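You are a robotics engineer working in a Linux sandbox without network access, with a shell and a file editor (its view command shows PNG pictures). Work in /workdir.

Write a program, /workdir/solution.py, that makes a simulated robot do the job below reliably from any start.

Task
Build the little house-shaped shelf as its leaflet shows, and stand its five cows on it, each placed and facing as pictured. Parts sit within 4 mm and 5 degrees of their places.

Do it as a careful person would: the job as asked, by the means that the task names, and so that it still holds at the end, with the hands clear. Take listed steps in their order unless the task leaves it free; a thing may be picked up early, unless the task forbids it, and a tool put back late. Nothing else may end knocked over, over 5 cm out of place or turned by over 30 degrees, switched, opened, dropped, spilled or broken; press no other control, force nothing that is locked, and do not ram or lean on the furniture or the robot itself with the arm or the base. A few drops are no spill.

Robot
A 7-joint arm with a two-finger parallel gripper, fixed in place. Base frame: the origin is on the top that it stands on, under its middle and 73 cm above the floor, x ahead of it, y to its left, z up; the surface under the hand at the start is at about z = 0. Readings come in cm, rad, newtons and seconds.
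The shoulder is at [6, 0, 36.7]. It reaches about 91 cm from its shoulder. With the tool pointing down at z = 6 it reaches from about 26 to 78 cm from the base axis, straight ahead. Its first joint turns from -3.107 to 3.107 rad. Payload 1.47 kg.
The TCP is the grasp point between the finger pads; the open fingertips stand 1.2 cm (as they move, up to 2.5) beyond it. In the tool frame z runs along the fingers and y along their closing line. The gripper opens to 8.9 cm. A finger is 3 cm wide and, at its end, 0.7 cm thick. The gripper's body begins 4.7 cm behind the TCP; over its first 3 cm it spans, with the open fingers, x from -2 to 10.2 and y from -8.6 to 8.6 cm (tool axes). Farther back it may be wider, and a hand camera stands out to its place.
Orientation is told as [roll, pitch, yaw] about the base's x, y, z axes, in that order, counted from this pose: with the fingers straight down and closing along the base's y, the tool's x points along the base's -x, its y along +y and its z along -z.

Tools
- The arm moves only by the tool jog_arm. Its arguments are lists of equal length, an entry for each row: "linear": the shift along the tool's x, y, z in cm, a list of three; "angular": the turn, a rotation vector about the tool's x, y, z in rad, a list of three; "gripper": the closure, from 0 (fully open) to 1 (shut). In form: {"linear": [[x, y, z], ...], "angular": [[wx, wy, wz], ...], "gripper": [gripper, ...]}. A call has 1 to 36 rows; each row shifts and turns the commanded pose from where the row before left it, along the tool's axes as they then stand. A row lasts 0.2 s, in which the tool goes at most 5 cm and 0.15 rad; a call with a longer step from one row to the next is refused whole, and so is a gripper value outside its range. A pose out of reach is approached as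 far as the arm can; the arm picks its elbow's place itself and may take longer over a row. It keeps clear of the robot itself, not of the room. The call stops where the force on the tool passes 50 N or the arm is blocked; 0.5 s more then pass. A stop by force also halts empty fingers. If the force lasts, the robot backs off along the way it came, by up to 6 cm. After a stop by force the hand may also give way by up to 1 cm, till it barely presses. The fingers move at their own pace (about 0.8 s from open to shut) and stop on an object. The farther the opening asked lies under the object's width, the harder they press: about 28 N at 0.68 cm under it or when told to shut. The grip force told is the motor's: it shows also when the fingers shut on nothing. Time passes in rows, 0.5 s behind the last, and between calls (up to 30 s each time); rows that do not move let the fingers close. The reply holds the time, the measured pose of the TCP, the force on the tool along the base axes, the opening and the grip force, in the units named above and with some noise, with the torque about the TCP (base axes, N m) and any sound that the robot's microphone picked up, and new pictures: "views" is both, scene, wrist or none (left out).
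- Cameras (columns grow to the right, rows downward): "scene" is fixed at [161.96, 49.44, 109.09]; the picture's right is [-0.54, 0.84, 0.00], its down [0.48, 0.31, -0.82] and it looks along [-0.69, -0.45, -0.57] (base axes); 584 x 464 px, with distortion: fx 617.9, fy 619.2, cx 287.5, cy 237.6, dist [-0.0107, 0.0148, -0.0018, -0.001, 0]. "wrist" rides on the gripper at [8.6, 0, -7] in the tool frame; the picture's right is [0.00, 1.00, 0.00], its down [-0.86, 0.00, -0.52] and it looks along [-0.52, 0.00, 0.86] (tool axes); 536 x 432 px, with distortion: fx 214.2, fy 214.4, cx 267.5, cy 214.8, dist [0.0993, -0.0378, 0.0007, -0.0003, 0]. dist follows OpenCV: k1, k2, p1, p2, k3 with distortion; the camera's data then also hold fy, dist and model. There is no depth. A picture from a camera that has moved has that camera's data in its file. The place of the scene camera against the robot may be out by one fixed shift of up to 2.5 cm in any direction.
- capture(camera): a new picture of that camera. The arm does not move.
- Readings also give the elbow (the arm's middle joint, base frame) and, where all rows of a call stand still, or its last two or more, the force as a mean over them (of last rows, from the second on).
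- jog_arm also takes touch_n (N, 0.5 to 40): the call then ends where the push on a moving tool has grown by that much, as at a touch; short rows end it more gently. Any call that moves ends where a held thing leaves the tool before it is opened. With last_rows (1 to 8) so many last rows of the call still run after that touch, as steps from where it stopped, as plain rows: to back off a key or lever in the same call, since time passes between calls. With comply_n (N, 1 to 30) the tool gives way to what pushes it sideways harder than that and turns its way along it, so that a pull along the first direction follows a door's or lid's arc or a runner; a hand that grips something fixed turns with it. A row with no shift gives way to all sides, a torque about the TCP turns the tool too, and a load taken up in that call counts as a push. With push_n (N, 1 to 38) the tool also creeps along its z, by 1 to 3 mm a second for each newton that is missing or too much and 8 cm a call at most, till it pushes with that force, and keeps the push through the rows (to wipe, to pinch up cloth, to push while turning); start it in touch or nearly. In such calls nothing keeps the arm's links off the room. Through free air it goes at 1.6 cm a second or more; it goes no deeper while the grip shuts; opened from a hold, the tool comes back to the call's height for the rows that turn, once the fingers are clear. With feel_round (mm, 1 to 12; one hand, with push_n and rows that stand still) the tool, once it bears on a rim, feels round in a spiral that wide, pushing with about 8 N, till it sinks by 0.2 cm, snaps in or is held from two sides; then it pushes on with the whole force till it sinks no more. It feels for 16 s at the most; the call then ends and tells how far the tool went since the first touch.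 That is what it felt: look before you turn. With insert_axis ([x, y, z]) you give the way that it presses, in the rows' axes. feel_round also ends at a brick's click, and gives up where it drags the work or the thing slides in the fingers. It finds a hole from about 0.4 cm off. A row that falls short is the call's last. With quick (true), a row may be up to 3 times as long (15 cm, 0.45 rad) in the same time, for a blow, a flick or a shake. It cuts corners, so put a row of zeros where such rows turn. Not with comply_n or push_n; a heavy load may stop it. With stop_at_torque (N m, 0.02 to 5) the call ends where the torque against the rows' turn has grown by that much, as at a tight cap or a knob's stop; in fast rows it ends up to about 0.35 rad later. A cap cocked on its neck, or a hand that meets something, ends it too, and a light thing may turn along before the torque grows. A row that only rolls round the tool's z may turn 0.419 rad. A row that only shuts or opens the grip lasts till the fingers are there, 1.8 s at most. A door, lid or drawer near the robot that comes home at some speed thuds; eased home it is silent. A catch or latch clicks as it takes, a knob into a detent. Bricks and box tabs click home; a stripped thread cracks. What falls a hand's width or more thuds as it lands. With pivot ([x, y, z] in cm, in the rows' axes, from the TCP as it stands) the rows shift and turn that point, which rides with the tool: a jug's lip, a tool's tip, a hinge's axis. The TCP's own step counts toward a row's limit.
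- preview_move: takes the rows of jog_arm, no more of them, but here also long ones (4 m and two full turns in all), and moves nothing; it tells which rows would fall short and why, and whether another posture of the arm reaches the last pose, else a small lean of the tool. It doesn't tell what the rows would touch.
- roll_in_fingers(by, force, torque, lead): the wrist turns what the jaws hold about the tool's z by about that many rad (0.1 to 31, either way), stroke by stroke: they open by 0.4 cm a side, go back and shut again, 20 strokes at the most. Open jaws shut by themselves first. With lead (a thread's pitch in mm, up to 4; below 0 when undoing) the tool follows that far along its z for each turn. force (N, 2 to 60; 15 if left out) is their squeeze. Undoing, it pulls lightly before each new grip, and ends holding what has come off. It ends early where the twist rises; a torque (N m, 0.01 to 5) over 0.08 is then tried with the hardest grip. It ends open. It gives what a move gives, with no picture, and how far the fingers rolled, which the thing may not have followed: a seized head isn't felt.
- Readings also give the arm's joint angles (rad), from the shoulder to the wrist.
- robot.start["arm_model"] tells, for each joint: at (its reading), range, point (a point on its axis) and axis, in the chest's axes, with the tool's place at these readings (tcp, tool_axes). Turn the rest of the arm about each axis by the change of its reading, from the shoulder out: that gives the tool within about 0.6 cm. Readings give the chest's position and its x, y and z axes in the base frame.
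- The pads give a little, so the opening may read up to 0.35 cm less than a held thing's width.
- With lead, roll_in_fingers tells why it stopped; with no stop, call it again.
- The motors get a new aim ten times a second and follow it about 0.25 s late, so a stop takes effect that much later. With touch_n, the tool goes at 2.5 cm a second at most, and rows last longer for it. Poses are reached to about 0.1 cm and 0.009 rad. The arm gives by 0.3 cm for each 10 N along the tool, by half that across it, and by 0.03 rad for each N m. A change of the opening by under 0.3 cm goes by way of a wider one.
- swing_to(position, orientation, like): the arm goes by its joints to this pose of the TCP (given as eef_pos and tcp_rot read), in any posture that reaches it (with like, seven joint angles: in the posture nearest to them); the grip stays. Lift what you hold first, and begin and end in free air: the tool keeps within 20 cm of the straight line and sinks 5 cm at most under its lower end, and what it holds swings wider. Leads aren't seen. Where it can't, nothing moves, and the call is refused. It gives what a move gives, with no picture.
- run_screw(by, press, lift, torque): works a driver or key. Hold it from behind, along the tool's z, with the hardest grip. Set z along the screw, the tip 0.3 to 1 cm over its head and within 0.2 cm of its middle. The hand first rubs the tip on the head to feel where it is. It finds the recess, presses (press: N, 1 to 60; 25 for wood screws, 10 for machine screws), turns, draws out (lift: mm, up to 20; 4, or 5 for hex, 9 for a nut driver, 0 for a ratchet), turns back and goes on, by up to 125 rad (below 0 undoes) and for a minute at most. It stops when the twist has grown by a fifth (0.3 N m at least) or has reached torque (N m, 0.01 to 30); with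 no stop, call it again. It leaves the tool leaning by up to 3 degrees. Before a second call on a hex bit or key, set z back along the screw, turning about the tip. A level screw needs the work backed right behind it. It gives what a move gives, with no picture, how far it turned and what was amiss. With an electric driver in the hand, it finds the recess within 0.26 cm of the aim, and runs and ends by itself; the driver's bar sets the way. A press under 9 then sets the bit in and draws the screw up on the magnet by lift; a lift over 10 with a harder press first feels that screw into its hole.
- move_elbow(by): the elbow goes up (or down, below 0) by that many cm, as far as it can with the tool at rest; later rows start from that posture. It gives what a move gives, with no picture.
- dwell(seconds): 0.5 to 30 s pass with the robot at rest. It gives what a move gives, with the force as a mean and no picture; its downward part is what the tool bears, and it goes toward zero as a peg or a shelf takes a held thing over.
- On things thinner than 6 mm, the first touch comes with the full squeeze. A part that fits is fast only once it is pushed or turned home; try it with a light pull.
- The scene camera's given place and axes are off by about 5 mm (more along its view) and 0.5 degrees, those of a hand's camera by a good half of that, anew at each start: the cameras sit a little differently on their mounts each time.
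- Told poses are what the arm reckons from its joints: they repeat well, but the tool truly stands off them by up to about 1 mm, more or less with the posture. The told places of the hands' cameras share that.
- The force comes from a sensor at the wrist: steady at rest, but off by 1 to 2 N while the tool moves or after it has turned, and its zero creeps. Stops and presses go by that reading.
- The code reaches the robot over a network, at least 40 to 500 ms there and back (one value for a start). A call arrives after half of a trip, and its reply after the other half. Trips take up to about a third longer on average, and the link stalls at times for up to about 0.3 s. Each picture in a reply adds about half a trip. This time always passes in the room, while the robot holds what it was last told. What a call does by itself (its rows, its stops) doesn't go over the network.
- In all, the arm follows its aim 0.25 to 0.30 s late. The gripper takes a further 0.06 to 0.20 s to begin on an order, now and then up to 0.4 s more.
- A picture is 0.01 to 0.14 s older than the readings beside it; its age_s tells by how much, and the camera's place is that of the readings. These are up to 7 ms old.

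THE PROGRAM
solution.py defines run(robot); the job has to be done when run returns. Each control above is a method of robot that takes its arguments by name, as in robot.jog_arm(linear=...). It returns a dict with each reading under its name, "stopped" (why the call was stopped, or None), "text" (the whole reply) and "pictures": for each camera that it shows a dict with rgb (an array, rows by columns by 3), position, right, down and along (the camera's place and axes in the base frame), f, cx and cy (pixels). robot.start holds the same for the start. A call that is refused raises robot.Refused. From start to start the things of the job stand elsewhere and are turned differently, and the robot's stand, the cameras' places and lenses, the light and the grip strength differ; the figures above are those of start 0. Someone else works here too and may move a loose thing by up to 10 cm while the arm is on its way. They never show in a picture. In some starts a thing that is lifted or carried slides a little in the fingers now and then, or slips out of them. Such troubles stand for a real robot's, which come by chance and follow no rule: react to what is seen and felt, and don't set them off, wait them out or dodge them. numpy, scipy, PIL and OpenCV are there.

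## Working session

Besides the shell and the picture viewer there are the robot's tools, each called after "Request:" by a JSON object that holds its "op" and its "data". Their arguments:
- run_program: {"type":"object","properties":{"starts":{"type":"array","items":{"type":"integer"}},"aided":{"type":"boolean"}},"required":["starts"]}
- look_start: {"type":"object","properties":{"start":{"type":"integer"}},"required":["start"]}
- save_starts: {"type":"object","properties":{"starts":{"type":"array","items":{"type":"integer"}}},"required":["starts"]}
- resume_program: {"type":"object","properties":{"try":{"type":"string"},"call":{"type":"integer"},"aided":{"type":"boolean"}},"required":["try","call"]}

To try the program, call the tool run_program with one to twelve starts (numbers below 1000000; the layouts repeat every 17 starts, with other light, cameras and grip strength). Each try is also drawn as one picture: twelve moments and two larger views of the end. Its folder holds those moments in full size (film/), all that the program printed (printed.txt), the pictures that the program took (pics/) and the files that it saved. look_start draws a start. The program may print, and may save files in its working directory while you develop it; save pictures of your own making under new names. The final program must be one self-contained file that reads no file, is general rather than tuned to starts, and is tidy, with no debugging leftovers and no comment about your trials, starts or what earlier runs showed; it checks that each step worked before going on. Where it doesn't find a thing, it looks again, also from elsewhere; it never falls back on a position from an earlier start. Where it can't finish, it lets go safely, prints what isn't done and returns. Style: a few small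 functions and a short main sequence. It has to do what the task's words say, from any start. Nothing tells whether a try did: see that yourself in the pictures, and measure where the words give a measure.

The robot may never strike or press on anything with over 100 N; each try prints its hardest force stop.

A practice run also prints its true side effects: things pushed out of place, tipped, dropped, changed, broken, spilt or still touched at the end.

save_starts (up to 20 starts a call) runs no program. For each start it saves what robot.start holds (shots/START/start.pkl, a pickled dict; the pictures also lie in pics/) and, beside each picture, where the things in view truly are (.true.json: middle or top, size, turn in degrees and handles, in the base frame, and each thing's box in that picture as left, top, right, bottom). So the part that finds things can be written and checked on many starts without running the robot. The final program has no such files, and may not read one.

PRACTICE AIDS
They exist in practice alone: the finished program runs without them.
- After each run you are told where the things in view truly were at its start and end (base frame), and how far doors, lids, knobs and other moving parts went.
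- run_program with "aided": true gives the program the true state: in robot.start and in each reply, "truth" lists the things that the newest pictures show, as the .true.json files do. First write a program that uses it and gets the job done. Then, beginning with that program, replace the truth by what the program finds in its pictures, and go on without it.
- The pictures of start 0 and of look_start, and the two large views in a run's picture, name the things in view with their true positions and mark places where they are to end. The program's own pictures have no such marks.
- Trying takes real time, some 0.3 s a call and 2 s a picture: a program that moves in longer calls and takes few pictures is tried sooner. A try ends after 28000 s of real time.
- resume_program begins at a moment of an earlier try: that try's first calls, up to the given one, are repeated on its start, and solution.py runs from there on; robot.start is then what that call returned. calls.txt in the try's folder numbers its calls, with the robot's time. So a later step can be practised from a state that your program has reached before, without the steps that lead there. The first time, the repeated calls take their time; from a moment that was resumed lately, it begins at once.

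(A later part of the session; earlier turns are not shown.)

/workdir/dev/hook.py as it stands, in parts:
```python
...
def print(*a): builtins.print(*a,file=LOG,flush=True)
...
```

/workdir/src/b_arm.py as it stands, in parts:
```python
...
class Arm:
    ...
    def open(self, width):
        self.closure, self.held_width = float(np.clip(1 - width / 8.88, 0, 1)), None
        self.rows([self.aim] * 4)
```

```bash
cd /workdir && cat src/c_vis.py; cat dev/hook.py; cat dev/ed.py; cat dev/sb.sh dev/rg.sh
```

```text
# ---------------------------------------------------------------- seeing

# Log red/green, log green/blue and log brightness, each less that of the table's wood.
PALETTE = [("wood", 0, 0, 0), ("wood", 0.06, 0.09, -0.6), ("green", -0.55, -0.07, -0.2), ("green", -0.42, -0.03, -1.2),
           ("slat", -0.29, -0.35, 0), ("slat", -0.26, -0.24, -0.55),
           ("roof", 0.65, -0.48, -1.2), ("black", -0.08, -0.15, -1), ("black", -0.15, -0.26, -0.7),
           ("white", -0.15, -0.23, 0.3), ("pink", 0.11, -0.23, 0), ("brown", 0.23, 0.03, -0.55),
           ("yellow", 0.06, 0.42, 0), ("blue", -0.45, -1, -1)]
COLOUR_SCALE = np.array([[8, 12, 0], [21, -14, 0], [0, 0, 2.5]])
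FAR = 200


def sample(image, pixels):
    """The image's values at fractional pixels; 0 outside."""
    at = np.float32(pixels).reshape(-1, pixels.shape[-2], 2)
    return cv2.remap(image, at, None, cv2.INTER_LINEAR).reshape(pixels.shape[:-1] + image.shape[2:])


class View:
    """A picture whose pixels are labelled by colour. The array mount corrects the camera's told place."""

    def __init__(self, picture, mount):
        self.picture, self.mount, self.told = picture, mount, np.eye(4)
        self.told[:3] = np.transpose([picture[key] for key in ("right", "down", "along", "position")])
        self.rgb = cv2.GaussianBlur(np.float32(picture["rgb"]), (0, 0), 0.7)
        tone = np.log(self.rgb + 4) @ np.float32([[1, 0, 0], [-1, 1, 1], [0, -1, 0]])
        woody = ((tone > (0.1, 0.15, 3.8)) & (tone < (0.55, 0.7, 6))).all(axis=2)
        wood = np.median(tone[woody], axis=0) if woody.any() else np.array([0.22, 0.3, 4.9])
        green = (abs(tone - wood - (-0.55, -0.07, -0.2)) < (0.15, 0.15, 0.5)).all(axis=2)
        if green.sum() > 500:
            wood[:2] = 0.4 * wood[:2] + 0.6 * (np.median(tone[green], axis=0)[:2] + (0.57, 0.07))
        self.label = cKDTree([COLOUR_SCALE @ entry[1:] for entry in PALETTE]).query((tone - wood) @ COLOUR_SCALE.T)[1]
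        self.robot = np.zeros(self.label.shape, bool)

    def local(self, points):
        return apply(inv(self.told @ screw(self.mount)), points)

    def project(self, points):
        x, y, z = np.moveaxis(self.local(points), -1, 0)
        z = np.maximum(z, np.hypot(x, y) / 1.7)
        x, y, (k1, k2, p1, p2, _) = x / z, y / z, self.picture["dist"]
        r = x * x + y * y
        gain = 1 + k1 * r + k2 * r * r + 2 * p1 * y + 2 * p2 * x
        return np.stack([(x * gain + p2 * r) * self.picture["f"] + self.picture["cx"],
                         (y * gain + p1 * r) * self.picture["fy"] + self.picture["cy"]], axis=-1)

    def coloured(self, colours):
        return np.float32([colours.get(entry[0], 0) for entry in PALETTE])[self.label]

    def silhouette(self, solids, place, rim=0):
        mask = np.zeros(self.label.shape, np.uint8)
        for solid in solids:
            corners = apply(place, solid)
            if len(corners) < 20:
                corners = np.linspace(corners[:, None], corners, 5).reshape(-1, 3)
            corners = corners[self.local(corners)[:, 2] > 0.5]
            if len(corners):
                cv2.fillConvexPoly(mask, cv2.convexHull(np.int32(self.project(corners) * 16)), 1, shift=4)
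        return cv2.dilate(mask, None, iterations=rim) > 0

    @cached_property
    def rays(self):
        lens = np.array([[self.picture["f"], 0, self.picture["cx"]], [0, self.picture["fy"], self.picture["cy"]], [0, 0, 1]])
        pixels = np.float32(np.dstack(np.indices(self.label.shape)[::-1]))
        rays = cv2.undistortPoints(pixels.reshape(-1, 1, 2), lens, np.array(self.picture["dist"], float))
        return np.dstack([rays.reshape(pixels.shape), np.ones(self.label.shape)])

    def depths(self, kind, place):
        """How far ahead a part is at each pixel."""
        depths = np.full(self.label.shape, FAR, np.float32)
        for solid, faces in zip(kind.solids, kind.faces):
            mask, faces = self.silhouette([solid], place, 1), faces @ inv(place) @ self.told @ screw(self.mount)
            depths[mask] = np.minimum(depths[mask], (faces[:, 3] / np.maximum(-self.rays[mask] @ faces[:, :3].T, 0.01)).max(axis=1))
        return depths

    def tally(self, kind, points, limit):
        """For each point: how much it shows of a part's colour, and whether it is in sight."""
        pixels = self.project(points)
        seen = sample(limit, pixels) > np.maximum(self.local(points)[..., 2] - 0.3, 1)
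        return np.array([sample(self.coloured(kind.colours), pixels) * seen, seen])

    def outline(self, solids, place):
        """Points on the outline of some solids, in their frame, and the outward normals in the picture."""
        points, ahead = [], []
        for solid in solids:
            rays = self.local(apply(place, solid))
            ring = np.array(solid)[cv2.convexHull(np.float32(rays[:, :2] / np.maximum(rays[:, 2:], 0.1)), returnPoints=False)[:, 0]]
            ring = np.vstack([ring, ring[:1]])
            way = np.r_[0, np.cumsum(norm(np.diff(ring, axis=0), axis=1))]
            for into, lead in ((points, 0), (ahead, 0.01)):
                into.extend(np.transpose([np.interp(np.arange(0.15, way[-1] - 0.02, 0.3) + lead, way, axis) for axis in ring.T]))
        pixels = self.project(apply(place, points))
        normals = (self.project(apply(place, ahead)) - pixels)[:, ::-1] * (1, -1)
        normals /= norm(normals, axis=1)[:, None] + 1e-9
        outer = sample(np.float32(self.silhouette(solids, place)), pixels + 2 * normals) < 0.3
        return np.array(points)[outer], normals[outer]

    def edges(self, kind, place, limit, span, close):
        """Points of a part's outline and cuts that are in plain view, with the edges found within span pixels of them."""
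        rings = [self.outline(solids, place) for solids in [kind.solids] + [[cut] for cut in kind.cuts]
                 if solids is kind.solids or (inv(place) @ self.told)[2, 3] > 4]
        points, normals = map(np.vstack, zip(*rings))
        on_cut = np.arange(len(points)) >= len(rings[0][0])
        across = self.project(apply(place, points))[:, None] + np.arange(-span - 2, span + 2.1, 0.25)[:, None] * normals[:, None]
        clear = sample(limit, across) > np.maximum(self.local(apply(place, points))[:, 2:] - 0.6, 1)
        seen = clear[:, 4 * span:-4 * span].all(axis=1)
        own, rgb = sample(np.float32(self.coloured(kind.colours) > 0), across) * clear, sample(self.rgb, across)
        rise, inner, outer = rgb[:, 4:] - rgb[:, :-4], own[:, :-16], own[:, 16:]
        slope = np.where(on_cut[:, None], rise[..., 1], norm(rise, axis=2))
        slope, crest = slope[:, 6:-6], (slope == maximum_filter1d(slope, 7))[:, 6:-6]
        appeal = slope * crest * np.where(on_cut[:, None], outer * close, np.maximum(inner - outer > 0.4, 0.4 * inner * close))
        peak = appeal.argmax(axis=1)[:, None]
        weight = np.maximum(slope - 0.7 * np.take_along_axis(slope, peak, 1), 1e-9) * (abs(np.arange(slope.shape[1]) - peak) < 5)
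        found = (weight[..., None] * across[:, 8:-8]).sum(axis=1) / weight.sum(axis=1)[:, None]
        found[appeal.max(axis=1) < 2] = np.nan
        return Edges(points[seen], normals[seen], found[seen], on_cut[seen], seen.mean())


Edges = namedtuple("Edges", "points normals found on_cut in_view")
Match = namedtuple("Match", "place quality in_view cuts")
RESTING, SEATED, FREE = (3, 3, 0.03, 0.001, 0.001, 0.5), (0.3, 0.3, 0.1, 0.02, 0.02, 0.1), (1, 1, 1, 0.3, 0.3, 0.3)


def refine(kind, guess, sights, play=RESTING, axes=None, spans=(6, 4, 2, 2), calibrate=False):
    """Fits a part's edges to some sights: pairs of a view and how far it sees at each pixel.

    play is how far the part may plausibly be off along and about the given axes.
    """
    axes, mount = pose(*guess[:3, 3]) if axes is None else axes, sights[0][0].mount
    scale = np.r_[play, [0.3] * 3, [0.01] * 3][:12 if calibrate else 6]
    state = np.r_[np.zeros(6), mount][:len(scale)] / scale

    def misses(state):
        if calibrate:
            mount[:] = (state * scale)[6:]
        place = axes @ screw(state * scale) @ inv(axes) @ guess
        return place, np.concatenate([((view.project(apply(place, some.points)) - some.found) * some.normals).sum(axis=1)
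                                      for (view, _), some in zip(sights, edges)])

    def residuals(state):
        place, miss = misses(state)
        miss = np.nan_to_num(miss) / (0.25 * span)
        return np.r_[np.sign(miss) * np.sqrt(np.log1p(miss ** 2)) * 0.4, state]

    place, vague = guess, kind.is_cow and min(view.local([guess[:3, 3]])[0, 2] for view, _ in sights) < 25
    for span in spans:
        edges = [view.edges(kind, place, limit, span + vague, span < 4) for view, limit in sights]
        state = least_squares(residuals, state, method="lm", xtol=1e-4, ftol=1e-4).x
        place, miss = misses(state)
    met, on_cut = abs(miss) < 1.3 + 0.8 * vague, np.concatenate([some.on_cut for some in edges])
    coloured, seen = sum(view.tally(kind, apply(place, kind.probes), limit).sum(axis=1) for view, limit in sights)
    quality = agreement(np.vstack([some.normals for some in edges])[~on_cut], met[~on_cut])
    return Match(place, quality * min(1, 2 * coloured / (seen + 1)), max(some.in_view for some in edges),
                 (met[on_cut] - 0.25).sum() / (on_cut.sum() + 5))


def agreement(normals, met):
    """The share of the outline that met an edge, with most weight on the direction in which it is least."""
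    share, slack = met.sum() / (len(met) + 3), 6 * np.eye(2)
    return np.linalg.eigvals(inv(normals.T @ normals + slack) @ (normals[met].T @ normals[met] + share * slack)).real.min()


def colour_share(kind, points, sights):
    """For each point, the share of the sights in which it has the part's colour."""
    coloured, seen = sum(view.tally(kind, points, limit) for view, limit in sights)
    return (coloured + 0.06) / (seen + 0.3)


def resting_guesses(kind, rest, sights, middle, radius):
    """The poses on the table around a point that best explain where the part's colour is in the pictures."""
    body = apply(rest, kind.skin)
    cell = max(0.5, abs(body).max() / 22)
    size = int(radius / cell) + 30
    ground = np.moveaxis(np.mgrid[-size:size, -size:size] * cell, 0, -1) + middle[:2]
    cells = np.array([np.dstack([ground, np.full(ground.shape[:2], z)]) for z in np.arange(0, body[:, 2].max() + cell, cell)])
    share = colour_share(kind, cells, sights)
    i, j = np.nonzero((share.max(axis=0) > 0.5) & (norm(ground - middle[:2], axis=2) < radius))
    probes = np.random.default_rng(0).uniform(-28, 28, (20000, 2))
    gap, nearest = cKDTree(body[:, :2] / cell).query(probes, distance_upper_bound=3)

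    def mean_share(chosen, yaw):
        x, y, z = np.int32(np.round(apply(pose(yaw=yaw), np.c_[probes[chosen], body[nearest[chosen], 2] / cell][:100]))).T
        return share[z, i[:, None] + x, j[:, None] + y].mean(axis=1)

    yaws, spots = np.arange(0, 360, 5), ground[i, j]
    score = np.array([mean_share(gap < 0.3, yaw) * (1 - mean_share(abs(gap - 2) < 0.8, yaw)) ** 2 for yaw in yaws])
    for _ in range(6 if len(spots) else 0):
        turn, spot = np.unravel_index(score.argmax(), score.shape)
        yield pose(*spots[spot], 0, yaws[turn]) @ rest
        score[np.ix_(np.cos(np.radians(yaws - yaws[turn])) > 0.6, norm(spots - spots[spot], axis=1) < 6 * cell)] = 0


def free_guesses(kind, sights, middle, radius):
    """Poses at any height and tilt in which the part fills the space that has its colour, found by random climbing."""
    random, cell, size = np.random.default_rng(0), 0.4, norm(kind.probes, axis=1).mean()
    corner, n = np.r_[middle[:2] - radius - 2 * size, -2 * cell], int((2 * radius + 4 * size) / cell)
    share = colour_share(kind, np.moveaxis(np.mgrid[:n, :n, :72], 0, -1) * cell + corner, sights) ** 3
    share[..., :2] = 0
    fields = [gaussian_filter(share, blur) - 0.7 * gaussian_filter(share, 6) for blur in (2, 0.7)]
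    odds = np.maximum(fields[0], 1e-3).ravel() ** 3
    shifts = np.transpose(np.unravel_index(random.choice(odds.size, 400, p=odds / odds.sum()), share.shape)) * cell
    turns, body = Rotation.random(400, random).as_matrix(), kind.probes - kind.probes.mean(axis=0)
    for field, strides in zip(fields, (np.linspace(0.4 * size, 0.4, 50), np.linspace(0.5, 0.1, 70))):
        scores = np.full(400, -1.0)
        for stride in strides:
            new_shifts = shifts + random.normal(0, stride / 2, (400, 3))
            new_turns = turns @ Rotation.from_rotvec(random.normal(0, stride / 2, (400, 3)) / (body.var(axis=0).sum() - body.var(axis=0)) ** 0.5).as_matrix()
            new_scores = map_coordinates(field, (new_turns @ body.T + new_shifts[..., None]).swapaxes(0, 1) / cell, order=1).mean(axis=1)
            better = new_scores > scores
            shifts[better], turns[better], scores[better] = new_shifts[better], new_turns[better], new_scores[better]
    for _ in range(10):
        i = scores.argmax()
        yield screw([*shifts[i] + corner, *Rotation.from_matrix(turns[i]).as_rotvec()]) @ pose(*-kind.probes.mean(axis=0))
        scores[(norm(shifts - shifts[i], axis=1) < 2) & (norm(turns - turns[i], axis=(1, 2)) < 0.8)] = -1


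def merit(match):
    return match.quality * min(1, 1.5 * match.in_view) + 0.4 * match.cuts


def best(matches):
    return max(matches, default=Match(None, 0, 0, 0), key=merit)


def search(kind, sights, middle, radius, fallen=False):
    """Matches for a part that rests on the table within radius of a point."""
    return [refine(kind, guess, sights) for rest in kind.rests[:1 if kind.is_cow and not fallen else None]
            for guess in resting_guesses(kind, rest, sights, middle, radius)]




# ================= dev hook
import builtins, pickle, traceback, time
LOG=open('log.txt','w'); np.set_printoptions(suppress=True,linewidth=200)
def print(*a): builtins.print(*a,file=LOG,flush=True)
def fm(v,n=2): return '('+' '.join('%.*f'%(n,x) for x in v)+')'
def show(A,B): return fm((A-B)[:3,3])+fm(np.degrees(Rotation.from_matrix((A@inv(B))[:3,:3]).as_rotvec()),1)
class Spy:
    def __init__(s,r): s.r=r; s.start=r.start; s.Refused=r.Refused; s.n=0; s.b=None; s.said={}
    def __getattr__(s,name):
        def f(**k):
            try: r=getattr(s.r,name)(**k)
            except s.Refused as e: print('  REFUSED#%d'%s.n,name,e,k.get('like') and fm(k['like'],1)); raise
            s.n+=1; b=s.b
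            if 'eef_pos' in r:
                F=np.array(r['wrist_force'])@(b.plinth.place[:3,:3] if b.plinth.place is not None else np.eye(3))
                print('    #%d'%s.n,name[:3],len(k.get('linear',())),' '.join(f'{a[:5]}={v}' for a,v in k.items() if a not in('linear','angular','gripper','position','orientation','like','insert_axis')),'t%.0f'%r['clock'],fm(r['eef_pos']),'F'+fm(F,1),'w',r['width'],r['grasp_force'],'q'+fm(r['joint angles'],1),(r['stopped'] or '').split(': the force on the tool changed')[0],[l for l in r['text'].split('\n') if l[:5] not in('clock','eef_p','tcp_r','wrist','mean ','momen','width','grasp','joint','elbow','chest','stopp','')] or '')
            if r.get('pictures'):
                pickle.dump((r,[(p.place,p.home) for p in b.parts],b.mount,b.parts.index(b.held) if b.held else None,b.in_hand,[(p.kind.name) for p in b.parts]),open('r%03d.pkl'%s.n,'wb'))
                tr=r.get('truth') or []; P=[t for t in tr if t['name']=='green plinth']
                for t in tr if P and b.plinth.place is not None else []:
                    c=(np.array(t['centre'])-P[0]['centre'])@b.plinth.place[:3,:3]+(0,0,1.1)
                    if abs(c[0])<11 and abs(c[1])<5:
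                        m=(fm(c,1) if t is not P[0] else fm(t['centre'],1),(t['yaw']-P[0]['yaw']+45)%90-45,t['tilt']); key=(t['name'],round(c[0]/4))
                        if s.said.get(key)!=m: print('      TRUE',t['name'],*m); s.said[key]=m
            return r
        return f
def wrap(o,name,after):
    f=o[name] if isinstance(o,dict) else getattr(o,name)
    def g(*a,**k):
        r=f(*a,**k)
        try: after(r,*a,**k)
        except Exception as e: print('HOOKERR',name,e)
        return r
    o.__setitem__(name,g) if isinstance(o,dict) else setattr(o,name,g)
wrap(Bench,'__init__',lambda r,b,robot:setattr(robot,'b',b))
wrap(globals(),'survey',lambda r,b:print('SURVEY',b.mount.round(4),[(p.kind.name[:5],fm(p.place[:3,3],1)) for p in b.parts]))
wrap(Bench,'check',lambda m,b,p,v:(m.quality<.45<m.in_view or p is b.cur) and print('  check#%d'%b.arm.robot.n,p.kind.name[:6],'q%.2f v%.2f c%.2f'%m[1:],show(inv(b.plinth.place)@m.place,inv(b.plinth.place)@p.place)))
wrap(Bench,'inspect',lambda m,b,p,v:print('  %s#%d'%('verify' if p.home is None else 'stock',b.arm.robot.n),p.kind.name[:5],b.parts.index(p),'q%.2f v%.2f'%m[1:3],show(inv(b.plinth.place)@m.place,inv(b.plinth.place)@p.place)))
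_find=Bench.find
def find_(b,p,v,mid,r,fallen=False):
    old=p.place; ok=_find(b,p,v,mid,r,fallen)
    if b.bare is None and ok: return ok
    m=p.place is not None and refine(b.quarry(p,v)[0],p.place,b.quarry(p,v)[1],SEATED,spans=(2,))
    print('  find#%d'%b.arm.robot.n,p.kind.name[:6],ok,'FALLEN'*fallen,m and 'q%.2f v%.2f'%m[1:3],m and (show(p.place,old) if old is not None and not fallen else fm(p.place[:3,3],1)+fm(Rotation.from_matrix(p.place[:3,:3]).as_euler('ZYX',degrees=True),0)),[(t['centre'],t['yaw'],t['tilt']) for t in b.arm.reply.get('truth',[]) if p.kind.name in t['name'] and (fallen or not ok)] or '')
    return ok
Bench.find=find_
_fp=Bench.follow_plinth
def fp_(b,views):
    old=b.plinth.place
    try: return _fp(b,views)
    finally:
        k,S=b.quarry(b.plinth,views); m=refine(k,b.plinth.place,S,[.001]*6,spans=(2,))
        if m.quality<.6 or not near(b.plinth.place,old,.12,.6): print('  house#%d'%b.arm.robot.n,'q%.2f v%.2f'%m[1:3],show(inv(old)@b.plinth.place,pose()))
Bench.follow_plinth=fp_
wrap(globals(),'refit_hold',lambda r,b,v,p:(r[0].quality<.8 or not near(r[0].place,r[1].place,.15,1)) and print('  hold#%d'%b.arm.robot.n,'q%.2f/%.2f v%.2f'%(r[0].quality,*r[1][1:3]),show(inv(b.plinth.place)@r[1].place,inv(b.plinth.place)@b.arm.tool@b.in_hand)))
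wrap(globals(),'straighten',lambda r,b,s:print('PLAN#%d straighten'%b.arm.robot.n))
wrap(globals(),'plan',lambda m,b,s,f:(setattr(b,'cur',m.part),print('PLAN#%d'%b.arm.robot.n,s.kind.name,':',b.parts.index(m.part),'g%d'%m.part.kind.grasps.index(m.grasp) if m.grasp.width else 'DRAG','home' if m.action is mount else 'CORRECT' if m.action is correct else 'park'+fm(m.goal[:3,3],0))))
wrap(Fitting,'push',lambda r,f,h,*a:print('  push#%d to %.2f at'%(f.arm.robot.n,h),fm(f.position,3),'TOUCH'*bool(f.arm.reply['stopped'])))
Bench.cur=None; SPY=[]
_run=run
def run(robot):
    SPY[:]=[Spy(robot)]
    try: _run(SPY[0])
    except Exception: print(traceback.format_exc()); builtins.print(traceback.format_exc()[-300:])
def sub(f,a,b):
    f='/workdir/'+(f if '/' in f else 'src/'+f.removesuffix('.py')+'.py'); s=open(f).read(); assert s.count(a)==1,(s.count(a),a); open(f,'w').write(s.replace(a,b))
def cut(f,a,z,b):
    f='/workdir/'+(f if '/' in f else 'src/'+f.removesuffix('.py')+'.py'); s=open(f).read(); assert s.count(a)==1,(s.count(a),a); i=s.index(a); j=s.index(z,i+1) if z else len(s); open(f,'w').write(s[:i]+b+s[j:])
# setbacks with the plan before each
for d in "$@"; do echo -n "${d#runs/}: "; grep -e '^PLAN' -e '^Setback' -e Error $d/log.txt | grep -B1 --no-group-separator -e '^Setback' -e Error -e straighten -e DRAG -e CORRECT| sed -e 's/^PLAN//; s/ board//g; s/ cow//g; s/^Setback: \(the \)\?/!/; s/ : /:/; s/park(.*/P/; s/ home//' | cut -c1-42 | uniq -c | sed 's/^ *1 //; s/^ *\([0-9]*\) /\1x /' | tr '\n' '|' | cut -c1-${W:-600}; echo; done
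# rg.sh 015s0 from to : log between call numbers
awk -v a=$2 -v b=$3 '/^    #/{n=substr($1,2)+0} n>=a&&n<=b' runs/$(echo $1 | sed s/s/_start/)/log.txt | awk -v all=${4:-0} 'all||!/^    #/ || /stopped|\[/' | sed -e 's/; the commanded pose is now the measured one//; s/q([^)]*)//; s/views=wrist/V/; s/stopped in row/st/' -e 's/grooved side board/side/;s/pointed back slat/slat/;s/little //;s/sliding shelf board/shelf/;s/^ *//; s/\([ (-]\)0\.\([0-9]\)/\1.\2/g' | cut -c1-170
```

```bash
cd /workdir && grep -n 'PLAN' runs/019_start47/log.txt | head -20; for s in 35 36 37 38 39 40 42 44 45 46 47 50; do echo "== $s"; awk '/^PLAN/{f=($2=="shelf" && $NF=="home")} f' runs/019_start$s/log.txt | grep -e push -e house -e verify -e Setback | head -9 | cut -c1-90; done
```

```text
28:PLAN#25 side board : 4 g0 home
79:PLAN#65 side board : 3 g0 home
130:PLAN#106 black cow : 14 g4 home
174:PLAN#140 pink cow : 11 g4 home
213:PLAN#169 shelf board : 6 g1 home
== 35
  push#191 to 4.80 at (-0.011 0.070 4.786) 
  push#195 to 2.20 at (0.015 -0.007 2.230) 
  push#198 to 0.00 at (0.007 -0.113 -0.044) 
  verify#204 shelf 6 q0.99 v0.35 (0.00 0.04 0.01)(0.1 -0.1 -0.8)
== 36
  push#212 to 4.80 at (0.018 0.135 4.720) 
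  house#213 q0.33 v0.24 (-0.00 -0.00 0.00)(-0.0 0.0 -0.0)
  push#220 to 4.80 at (0.027 0.026 4.738) 
  push#224 to 2.20 at (0.086 -0.041 2.152) 
  push#227 to 0.00 at (0.030 -0.152 -0.060) 
  verify#233 shelf 6 q0.97 v0.34 (-0.00 -0.06 0.06)(0.4 -0.0 -0.3)
== 37
  push#260 to 4.80 at (-0.004 0.052 4.739) 
  push#264 to 2.20 at (-0.045 0.042 2.150) 
  push#267 to 0.00 at (-0.058 -0.038 -0.088) 
  verify#273 shelf 6 q0.96 v0.34 (0.00 0.03 0.05)(0.3 0.1 -0.3)
== 38
  push#251 to 4.80 at (0.066 0.069 4.776) 
  push#255 to 2.20 at (0.047 0.008 2.217) 
  push#258 to 0.00 at (0.060 -0.075 -0.099) 
  verify#264 shelf 6 q0.42 v0.34 (-0.00 -0.00 -0.01)(-0.0 0.3 0.2)
== 39
  push#218 to 4.80 at (-0.026 0.039 4.730) 
  push#222 to 2.20 at (-0.027 0.023 2.139) 
  push#225 to 0.00 at (-0.008 -0.021 0.010) 
  verify#231 shelf 6 q0.98 v0.34 (0.00 0.01 0.04)(0.2 0.0 -0.1)
== 40
  house#201 q0.97 v0.18 (0.06 0.12 0.00)(-0.0 -0.0 0.1)
  push#211 to 4.80 at (-0.030 0.044 4.804) 
  push#215 to 2.20 at (-0.017 -0.014 2.329) 
  push#218 to 0.00 at (0.006 -0.097 -0.012) 
  verify#224 shelf 6 q0.97 v0.34 (-0.00 0.06 0.01)(0.1 -0.2 -0.1)
== 42
Setback: the part slipped out of the fingers
  push#226 to 4.80 at (0.039 0.068 4.777) 
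  push#230 to 2.20 at (0.020 0.023 2.211) 
  push#233 to 0.00 at (0.106 -0.079 -0.049) 
  verify#239 shelf 6 q0.99 v0.34 (-0.00 -0.02 0.05)(0.4 -0.1 -0.3)
== 44
  push#190 to 4.80 at (-0.020 0.029 4.723) 
  push#196 to 4.80 at (-0.003 0.051 4.801) 
  push#200 to 2.20 at (-0.031 0.040 2.109) 
  push#203 to 0.00 at (-0.029 -0.086 0.029) 
  verify#209 shelf 6 q0.86 v0.34 (-0.00 0.09 0.02)(0.2 0.0 0.0)
== 45
  house#174 q0.72 v0.18 (-0.08 0.12 -0.00)(0.0 -0.0 0.1)
  push#187 to 4.80 at (0.065 0.081 4.744) 
  push#191 to 2.20 at (0.060 0.036 2.153) 
  push#194 to 0.00 at (-0.049 -0.042 -0.057) 
  house#205 q0.93 v0.62 (0.16 0.07 -0.00)(0.0 0.0 0.3)
  verify#205 shelf 6 q0.99 v0.34 (0.00 0.05 0.02)(0.1 0.0 -1.1)
== 46
  push#305 to 4.80 at (-0.055 0.047 4.819) 
  push#309 to 2.20 at (-0.072 0.028 2.264) 
  push#312 to 0.00 at (-0.046 -0.073 -0.087) 
  house#321 q0.96 v0.61 (-0.11 0.08 -0.00)(-0.0 -0.0 -0.0)
  verify#321 shelf 6 q0.99 v0.34 (-0.00 0.09 0.00)(0.0 -0.1 0.4)
== 47
  push#198 to 4.80 at (0.067 0.021 5.058) TOUCH
  house#199 q0.99 v0.24 (0.04 0.13 -0.02)(-0.0 0.0 0.5)
  push#202 to 2.20 at (-0.054 -0.083 2.099) 
  house#204 q0.00 v0.16 (0.00 -0.00 0.00)(0.0 0.0 0.0)
  push#205 to 0.00 at (-0.026 -0.166 -0.091) 
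  house#212 q0.06 v0.63 (0.00 -0.00 0.00)(0.0 0.0 0.0)
  verify#212 shelf 6 q0.19 v0.36 (-0.11 0.33 0.01)(0.0 0.0 7.2)
Setback: the shelf board did not stay where it was put
  house#220 q0.46 v0.65 (-0.16 1.99 -0.01)(0.0 -0.1 7.2)
== 50
  push#211 to 4.80 at (-0.025 0.026 4.847) 
  push#215 to 2.20 at (-0.026 0.023 2.121) 
  push#218 to 0.00 at (0.010 -0.062 -0.079) 
  verify#224 shelf 6 q0.99 v0.34 (-0.00 -0.05 0.09)(0.6 0.0 -0.9)
```

```bash
cd /workdir && sh dev/rg.sh 019s47 194 206 1; echo; sh dev/rg.sh 019s35 189 199 1; echo;  sh dev/rg.sh 019s40 210 219 1; echo; sh dev/rg.sh 019s36 211 228 1
```

```text
#194 jog 3  t461 (37.74 -.80 11.24) F(.2 .4 -.8) w 5.59 21.7   
#195 jog 1  t462 (37.80 -.92 11.19) F(.1 .1 -1.0) w 5.59 21.7   
#196 jog 1  t463 (37.78 -.91 11.18) F(.4 .2 -.9) w 5.59 21.5   
#197 jog 1  t464 (37.63 -.87 11.27) F(.3 -.0 -.8) w 5.59 21.4   
#198 jog 22 touch=4 t469 (38.39 -1.59 11.22) F(.1 -1.0 -.3) w 5.59 21.6  st 19 
push#198 to 4.80 at (.067 .021 5.058) TOUCH
#199 jog 1 V t470 (38.40 -1.56 11.31) F(-.3 -.7 -.7) w 5.59 21.7   
TRUE green plinth (41.7 -6.3 1.1) .0 0
TRUE side (8.9 .0 9.5) .0 3
TRUE side (-8.7 -.7 9.4) .0 0
TRUE black cow (-3.8 -.5 4.6) 1.0 0
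TRUE pink cow (3.7 -.6 4.6) 2.0 0
house#199 q0.99 v0.24 (.04 .13 -.02)(-.0 .0 .5)
#200 jog 11 touch=4 t474 (38.42 -1.48 11.12) F(-.1 -.4 -.2) w 5.59 21.0  st 11 
#201 jog 1  t475 (38.43 -1.48 11.12) F(.1 -.3 -.4) w 5.59 22.1   
#202 jog 31 touch=10 t482 (40.65 -3.67 11.10) F(1.0 -1.7 .4) w 5.59 21.8   
push#202 to 2.20 at (-.054 -.083 2.099) 
#203 jog 4  t484 (40.68 -3.69 11.03) F(.4 -.1 .1) w 6.12 .1   
#204 jog 1 V t485 (40.68 -3.69 11.03) F(.4 -.1 -.3) w 6.12 .0   
TRUE green plinth (43.2 -7.7 1.1) .0 0
TRUE side (8.7 .5 9.4) .0 0
TRUE side (-8.3 -1.6 9.4) .0 3
TRUE shelf (.4 -4.8 5.9) -10.0 22
TRUE black cow (-3.8 -.9 4.6) .0 0
TRUE pink cow (3.6 -.3 4.6) -1.0 0
house#204 q0.00 v0.16 (.00 -.00 .00)(.0 .0 .0)
#205 jog 24 touch=4 t491 (42.40 -5.37 11.01) F(-.1 -.4 .4) w 6.12 .0   
push#205 to .00 at (-.026 -.166 -.091) 
#206 jog 4  t493 (42.40 -5.35 11.02) F(-.1 -.3 .2) w 6.12 .2   

#189 jog 1  t412 (36.49 -24.88 11.23) F(.0 .0 -.5) w 5.61 27.8   
#190 jog 1  t413 (36.60 -24.83 11.21) F(.1 -.1 -.5) w 5.61 26.9   
#191 jog 21 touch=4 t418 (36.49 -26.06 11.25) F(.0 .0 -1.2) w 5.61 27.5   
push#191 to 4.80 at (-.011 .070 4.786) 
#192 jog 1 V t418 (36.50 -26.06 11.23) F(.1 -.1 -1.1) w 5.61 27.4   
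#193 jog 11 touch=4 t421 (36.53 -26.08 11.16) F(-.0 .2 -.2) w 5.61 27.1  st 5 
#194 jog 1  t422 (36.56 -26.10 11.15) F(.3 -.5 2.5) w 5.61 27.8   
#195 jog 26 touch=10 t427 (36.45 -28.61 11.16) F(.0 -1.5 3.4) w 5.61 27.8   
push#195 to 2.20 at (.015 -.007 2.230) 
#196 jog 4  t430 (36.44 -28.60 11.16) F(-.1 .2 .0) w 6.09 .0   
#197 jog 1 V t430 (36.44 -28.60 11.16) F(-.2 .1 .0) w 6.09 .1   
TRUE shelf (-.0 -2.6 9.1) .0 0
#198 jog 25 touch=4 t436 (36.36 -31.12 11.05) F(.1 -.3 -.0) w 6.12 .5   
push#198 to .00 at (.007 -.113 -.044) 
#199 jog 4  t438 (36.37 -31.11 11.06) F(.1 .0 -.2) w 6.09 .1   

#210 jog 1  t458 (36.30 -21.33 11.12) F(.1 -.1 -.4) w 5.6 26.9   
#211 jog 20 touch=4 t463 (36.22 -22.52 11.13) F(-.1 .1 -.8) w 5.6 27.9   
push#211 to 4.80 at (-.030 .044 4.804) 
#212 jog 1 V t464 (36.22 -22.50 11.13) F(-.1 -.0 -.8) w 5.6 27.7   
TRUE side (8.8 -.5 9.4) .0 0
#213 jog 11 touch=4 t466 (36.18 -22.53 11.09) F(-.1 .1 .1) w 5.6 27.6  st 6 
#214 jog 1  t467 (36.19 -22.54 11.09) F(-.0 .1 .2) w 5.6 27.7   
#215 jog 26 touch=10 t473 (36.04 -25.00 11.06) F(-.0 -1.2 3.1) w 5.6 28.4   
push#215 to 2.20 at (-.017 -.014 2.329) 
#216 jog 4  t474 (35.97 -25.07 10.99) F(-.0 .1 -.1) w 6.12 .0   
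#217 jog 1 V t475 (35.97 -25.07 10.98) F(.1 .1 -.1) w 6.12 .1   
TRUE side (8.8 -.5 9.4) 1.0 0
TRUE side (-8.8 -.5 9.4) 1.0 0
TRUE shelf (.1 -2.7 9.1) 1.0 0
#218 jog 25 touch=4 t482 (35.88 -27.56 10.97) F(.2 -.6 .2) w 6.12 .1   
push#218 to .00 at (.006 -.097 -.012) 
#219 jog 4  t483 (35.89 -27.56 10.98) F(.0 -.3 -.0) w 6.12 .0   

#211 jog 1  t476 (40.22 -19.97 11.37) F(-.2 .1 -.4) w 5.59 27.5   
#212 jog 21 touch=4 t481 (40.52 -21.26 11.36) F(.2 -.0 -1.2) w 5.59 27.6   
push#212 to 4.80 at (.018 .135 4.720) 
#213 jog 1 V t482 (40.52 -21.25 11.35) F(-.3 .2 -1.2) w 5.59 27.6   
TRUE side (8.8 -.3 9.5) .0 1
TRUE side (-8.8 -.3 9.5) .0 1
house#213 q0.33 v0.24 (-.00 -.00 .00)(-.0 .0 -.0)
#214 jog 6  t486 (40.22 -19.53 11.37) F(.2 -.1 -.4) w 5.59 27.5   
#215 jog 1 V t487 (40.22 -19.56 11.37) F(-.1 -.1 -.8) w 5.59 27.7   
TRUE side (8.7 -.5 9.4) .0 0
TRUE side (-8.8 -.4 9.4) .0 0
#216 jog 3  t489 (40.44 -20.15 11.30) F(-.1 -.1 -.7) w 5.59 27.9   
#217 jog 1  t490 (40.45 -20.14 11.31) F(-.5 .2 -.4) w 5.59 27.5   
#218 jog 1  t491 (40.44 -20.14 11.31) F(-.3 -.2 -.6) w 5.59 27.6   
#219 jog 1  t492 (40.30 -20.10 11.33) F(-.2 -.3 -.5) w 5.59 27.8   
#220 jog 19 touch=4 t496 (40.54 -21.22 11.25) F(.3 .4 -1.2) w 5.59 27.9   
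push#220 to 4.80 at (.027 .026 4.738) 
#221 jog 1 V t497 (40.54 -21.21 11.25) F(.4 .4 -1.2) w 5.59 28.0   
TRUE side (8.8 -.5 9.4) .0 0
TRUE side (-8.8 -.5 9.4) .0 0
#222 jog 11 touch=4 t500 (40.55 -21.22 11.19) F(-.3 .0 .4) w 5.59 27.9  st 5 
#223 jog 1  t501 (40.56 -21.22 11.19) F(-.0 -.1 .1) w 5.59 27.6   
#224 jog 26 touch=10 t507 (40.88 -23.79 11.17) F(-.3 -1.6 2.9) w 5.59 27.8   
push#224 to 2.20 at (.086 -.041 2.152) 
#225 jog 4  t509 (40.86 -23.81 11.18) F(-.0 -.3 -.6) w 6.08 .1   
#226 jog 1 V t510 (40.86 -23.81 11.18) F(.1 -.1 -.4) w 6.08 .1   
TRUE shelf (.1 -2.6 9.1) .0 0
#227 jog 24 touch=4 t516 (41.31 -26.19 11.06) F(-.1 .0 -.2) w 6.08 .1   
push#227 to .00 at (.030 -.152 -.060) 
#228 jog 4  t518 (41.31 -26.17 11.06) F(-.1 .1 .0) w 6.08 .1   
```

```bash
cd /workdir && rm -f v/a.png; python dev/ov.py v/a.png 019s47:199,204 019s35:192,197; python -c "
from PIL import Image; print(Image.open('/workdir/v/a.png').size)"
```

```text
(1286, 900)
```

```bash
cd /workdir && cat dev/cw2.py; python dev/cw2.py runs/019_* | cut -c1-130
```

```text
# cow placements: believed position at the end of the push, verify, truth
import sys,re,numpy as np
R={}
for d in sys.argv[1:]:
    for blk in open(d+'/log.txt').read().split('\nPLAN')[1:]:
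        h=blk.split('\n')[0]
        if 'cow' not in h or 'home' not in h: continue
        c=h.split()[1]; v=re.search(r'verify.*?\((.*?)\)\((.*?)\)',blk); p=re.search(r'push.*?\((.*?)\)',blk); t=re.findall(r'TRUE little %s cow \((.*?)\) (\S+)'%c,blk)
        if v and p: R.setdefault(c,[]).append((d[-2:],np.array(p[1].split()[:2]+v[1].split()[:2]+v[2].split()[2:]+(t[-1][0].split()[:2]+[t[-1][1]] if t else ['nan']*3),float)))
f2=lambda v,n=2:' '.join(('%5.*f'%(n,x)).replace('0.',' .') for x in v)
print('       push xy     verify xy yaw     true xy yaw')
for c,r in R.items():
    a=np.array([x[1] for x in r]); print(c[:5],len(a),'mean',f2(np.nanmean(a,0)),'| sd',f2(np.nanstd(a,0)),'| sd(ver-push)',f2((a[:,2:4]-a[:,:2]).std(0)),'yaw',a[:,4].min(),a[:,4].max())
       push xy     verify xy yaw     true xy yaw
black 12 mean   .03   .01   .10 - .08   .37 -3.87 - .53  1.00 | sd   .05   .09   .07   .09  1.01   .06   .09   .91 | sd(ver-push) 
pink 12 mean - .06   .03 - .12   .07 - .40  3.83 - .42   .83 | sd   .05   .09   .06   .10   .81   .07   .09   .90 | sd(ver-push)  
brown 11 mean - .06   .03 - .00 - .09   .49 -3.97 - .50  1.18 | sd   .05   .04   .12   .07  1.39   .14   .10  1.19 | sd(ver-push) 
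white 10 mean - .02   .04 - .04 - .01 - .47  3.95 - .41   .60 | sd   .03   .04   .10   .08  2.15   .10   .09  2.42 | sd(ver-push) 
yello 10 mean - .01   .01   .02 - .01   .20   .08 - .44   .00 | sd   .02   .01   .07   .06   .35   .12   .07   .00 | sd(ver-push) 
```

```bash
cd /workdir && for c in white brown; do for d in runs/019_* runs/018_*; do awk -v c=$c -v d=${d#runs/} '/^PLAN/{f=($2==c && $NF=="home"); g=$(NF-1)} f&&/verify/{print d,g,$0}' $d/log.txt | sed 's/_start/s/; s/verify#[0-9]*//; s/\([ (-]\)0\.\([0-9]\)/\1.\2/g; s/  */ /g'; done; done
```

```text
019s35 g4 white 13 q0.91 v0.97 (-.09 -.06 -.06)(.2 -.5 .8)
019s36 g4 white 13 q0.86 v0.94 (-.08 .17 -.01)(.2 -.5 -.1)
019s37 g4 white 13 q0.86 v0.75 (-.13 -.00 .01)(.2 -.4 -1.9)
019s38 g4 white 13 q0.88 v1.00 (.19 -.01 .01)(-.1 -.3 -3.7)
019s39 g4 white 13 q0.88 v1.00 (-.06 .02 -.02)(.3 -.3 -1.8)
019s40 g4 white 13 q0.87 v0.97 (-.06 -.02 -.02)(.3 -.5 1.0)
019s42 g4 white 13 q0.91 v0.82 (.04 -.11 -.03)(.3 -.4 2.4)
019s44 g4 white 13 q0.90 v1.00 (-.10 -.04 -.05)(.3 -.6 2.3)
019s45 g4 white 13 q0.90 v0.83 (-.17 -.11 -.02)(.1 -.3 .2)
019s46 g4 white 13 q0.86 v1.00 (.01 .08 .02)(-.0 .0 -3.9)
018s24 g4 white 13 q0.90 v1.00 (.02 -.01 -.01)(.2 -.6 1.5)
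018s26 g4 white 13 q0.92 v1.00 (-.04 -.01 -.01)(.1 -.4 -2.0)
018s27 g4 white 13 q0.89 v1.00 (-.12 .01 .02)(.1 -.3 -.6)
018s29 g4 white 13 q0.88 v1.00 (-.09 -.16 -.05)(.2 -.7 -1.0)
018s31 g4 white 13 q0.93 v0.83 (-.01 -.06 -.09)(.0 -.4 -1.9)
018s32 g4 white 13 q0.90 v1.00 (-.15 -.04 -.02)(.2 -.1 -2.4)
018s34 g4 white 13 q0.87 v0.80 (-.22 .08 .06)(-.1 -.0 -2.8)
019s35 g4 brown 12 q0.86 v0.77 (.11 -.17 -.02)(.1 .7 .9)
019s36 g4 brown 12 q0.86 v0.75 (-.03 .05 .02)(-.2 .7 -.1)
019s37 g4 brown 12 q0.82 v0.97 (.11 -.08 -.02)(-.1 .5 -.7)
019s38 g4 brown 12 q0.86 v0.76 (.15 -.08 .05)(.0 .3 -.3)
019s39 g4 brown 12 q0.87 v1.00 (-.10 -.12 -.02)(-.1 .7 2.6)
019s40 g4 brown 12 q0.90 v0.88 (-.04 -.06 -.00)(-.0 .7 -.7)
019s42 g4 brown 12 q0.88 v1.00 (.10 -.08 -.02)(-.1 .6 1.3)
019s44 g4 brown 12 q0.88 v1.00 (-.21 -.00 .01)(.1 .6 -2.0)
019s45 g4 brown 12 q0.87 v0.71 (.02 -.12 -.02)(-.0 .5 2.6)
019s46 g4 brown 12 q0.86 v0.73 (.03 -.13 .02)(-.3 .3 .1)
019s50 g4 brown 12 q0.83 v0.97 (-.19 -.23 .02)(-.2 .7 1.7)
018s18 g4 brown 12 q0.74 v0.71 (.05 -.24 .03)(.1 .9 -.5)
018s24 g4 brown 12 q0.83 v1.00 (.12 -.15 .02)(.1 .4 -2.3)
018s26 g4 brown 12 q0.87 v0.98 (.09 -.06 -.01)(.1 .4 1.3)
018s27 g4 brown 12 q0.78 v0.95 (.00 -.54 -.01)(.1 .9 -1.1)
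018s27 g4 brown 12 q0.75 v0.93 (.00 .07 .03)(.0 .4 1.4)
018s29 g4 brown 12 q0.89 v0.71 (.17 -.22 -.02)(-.1 .4 .6)
018s29 g4 brown 12 q0.92 v0.72 (.11 -.11 -.04)(.2 .4 -.3)
018s31 g5 brown 12 q0.92 v0.75 (.01 -.10 -.08)(.2 .4 -.1)
018s32 g4 brown 12 q0.80 v0.79 (.10 -.23 .02)(.0 .3 .1)
018s34 g4 brown 12 q0.84 v0.85 (-.11 -.05 .02)(-.1 .4 -.1)
```

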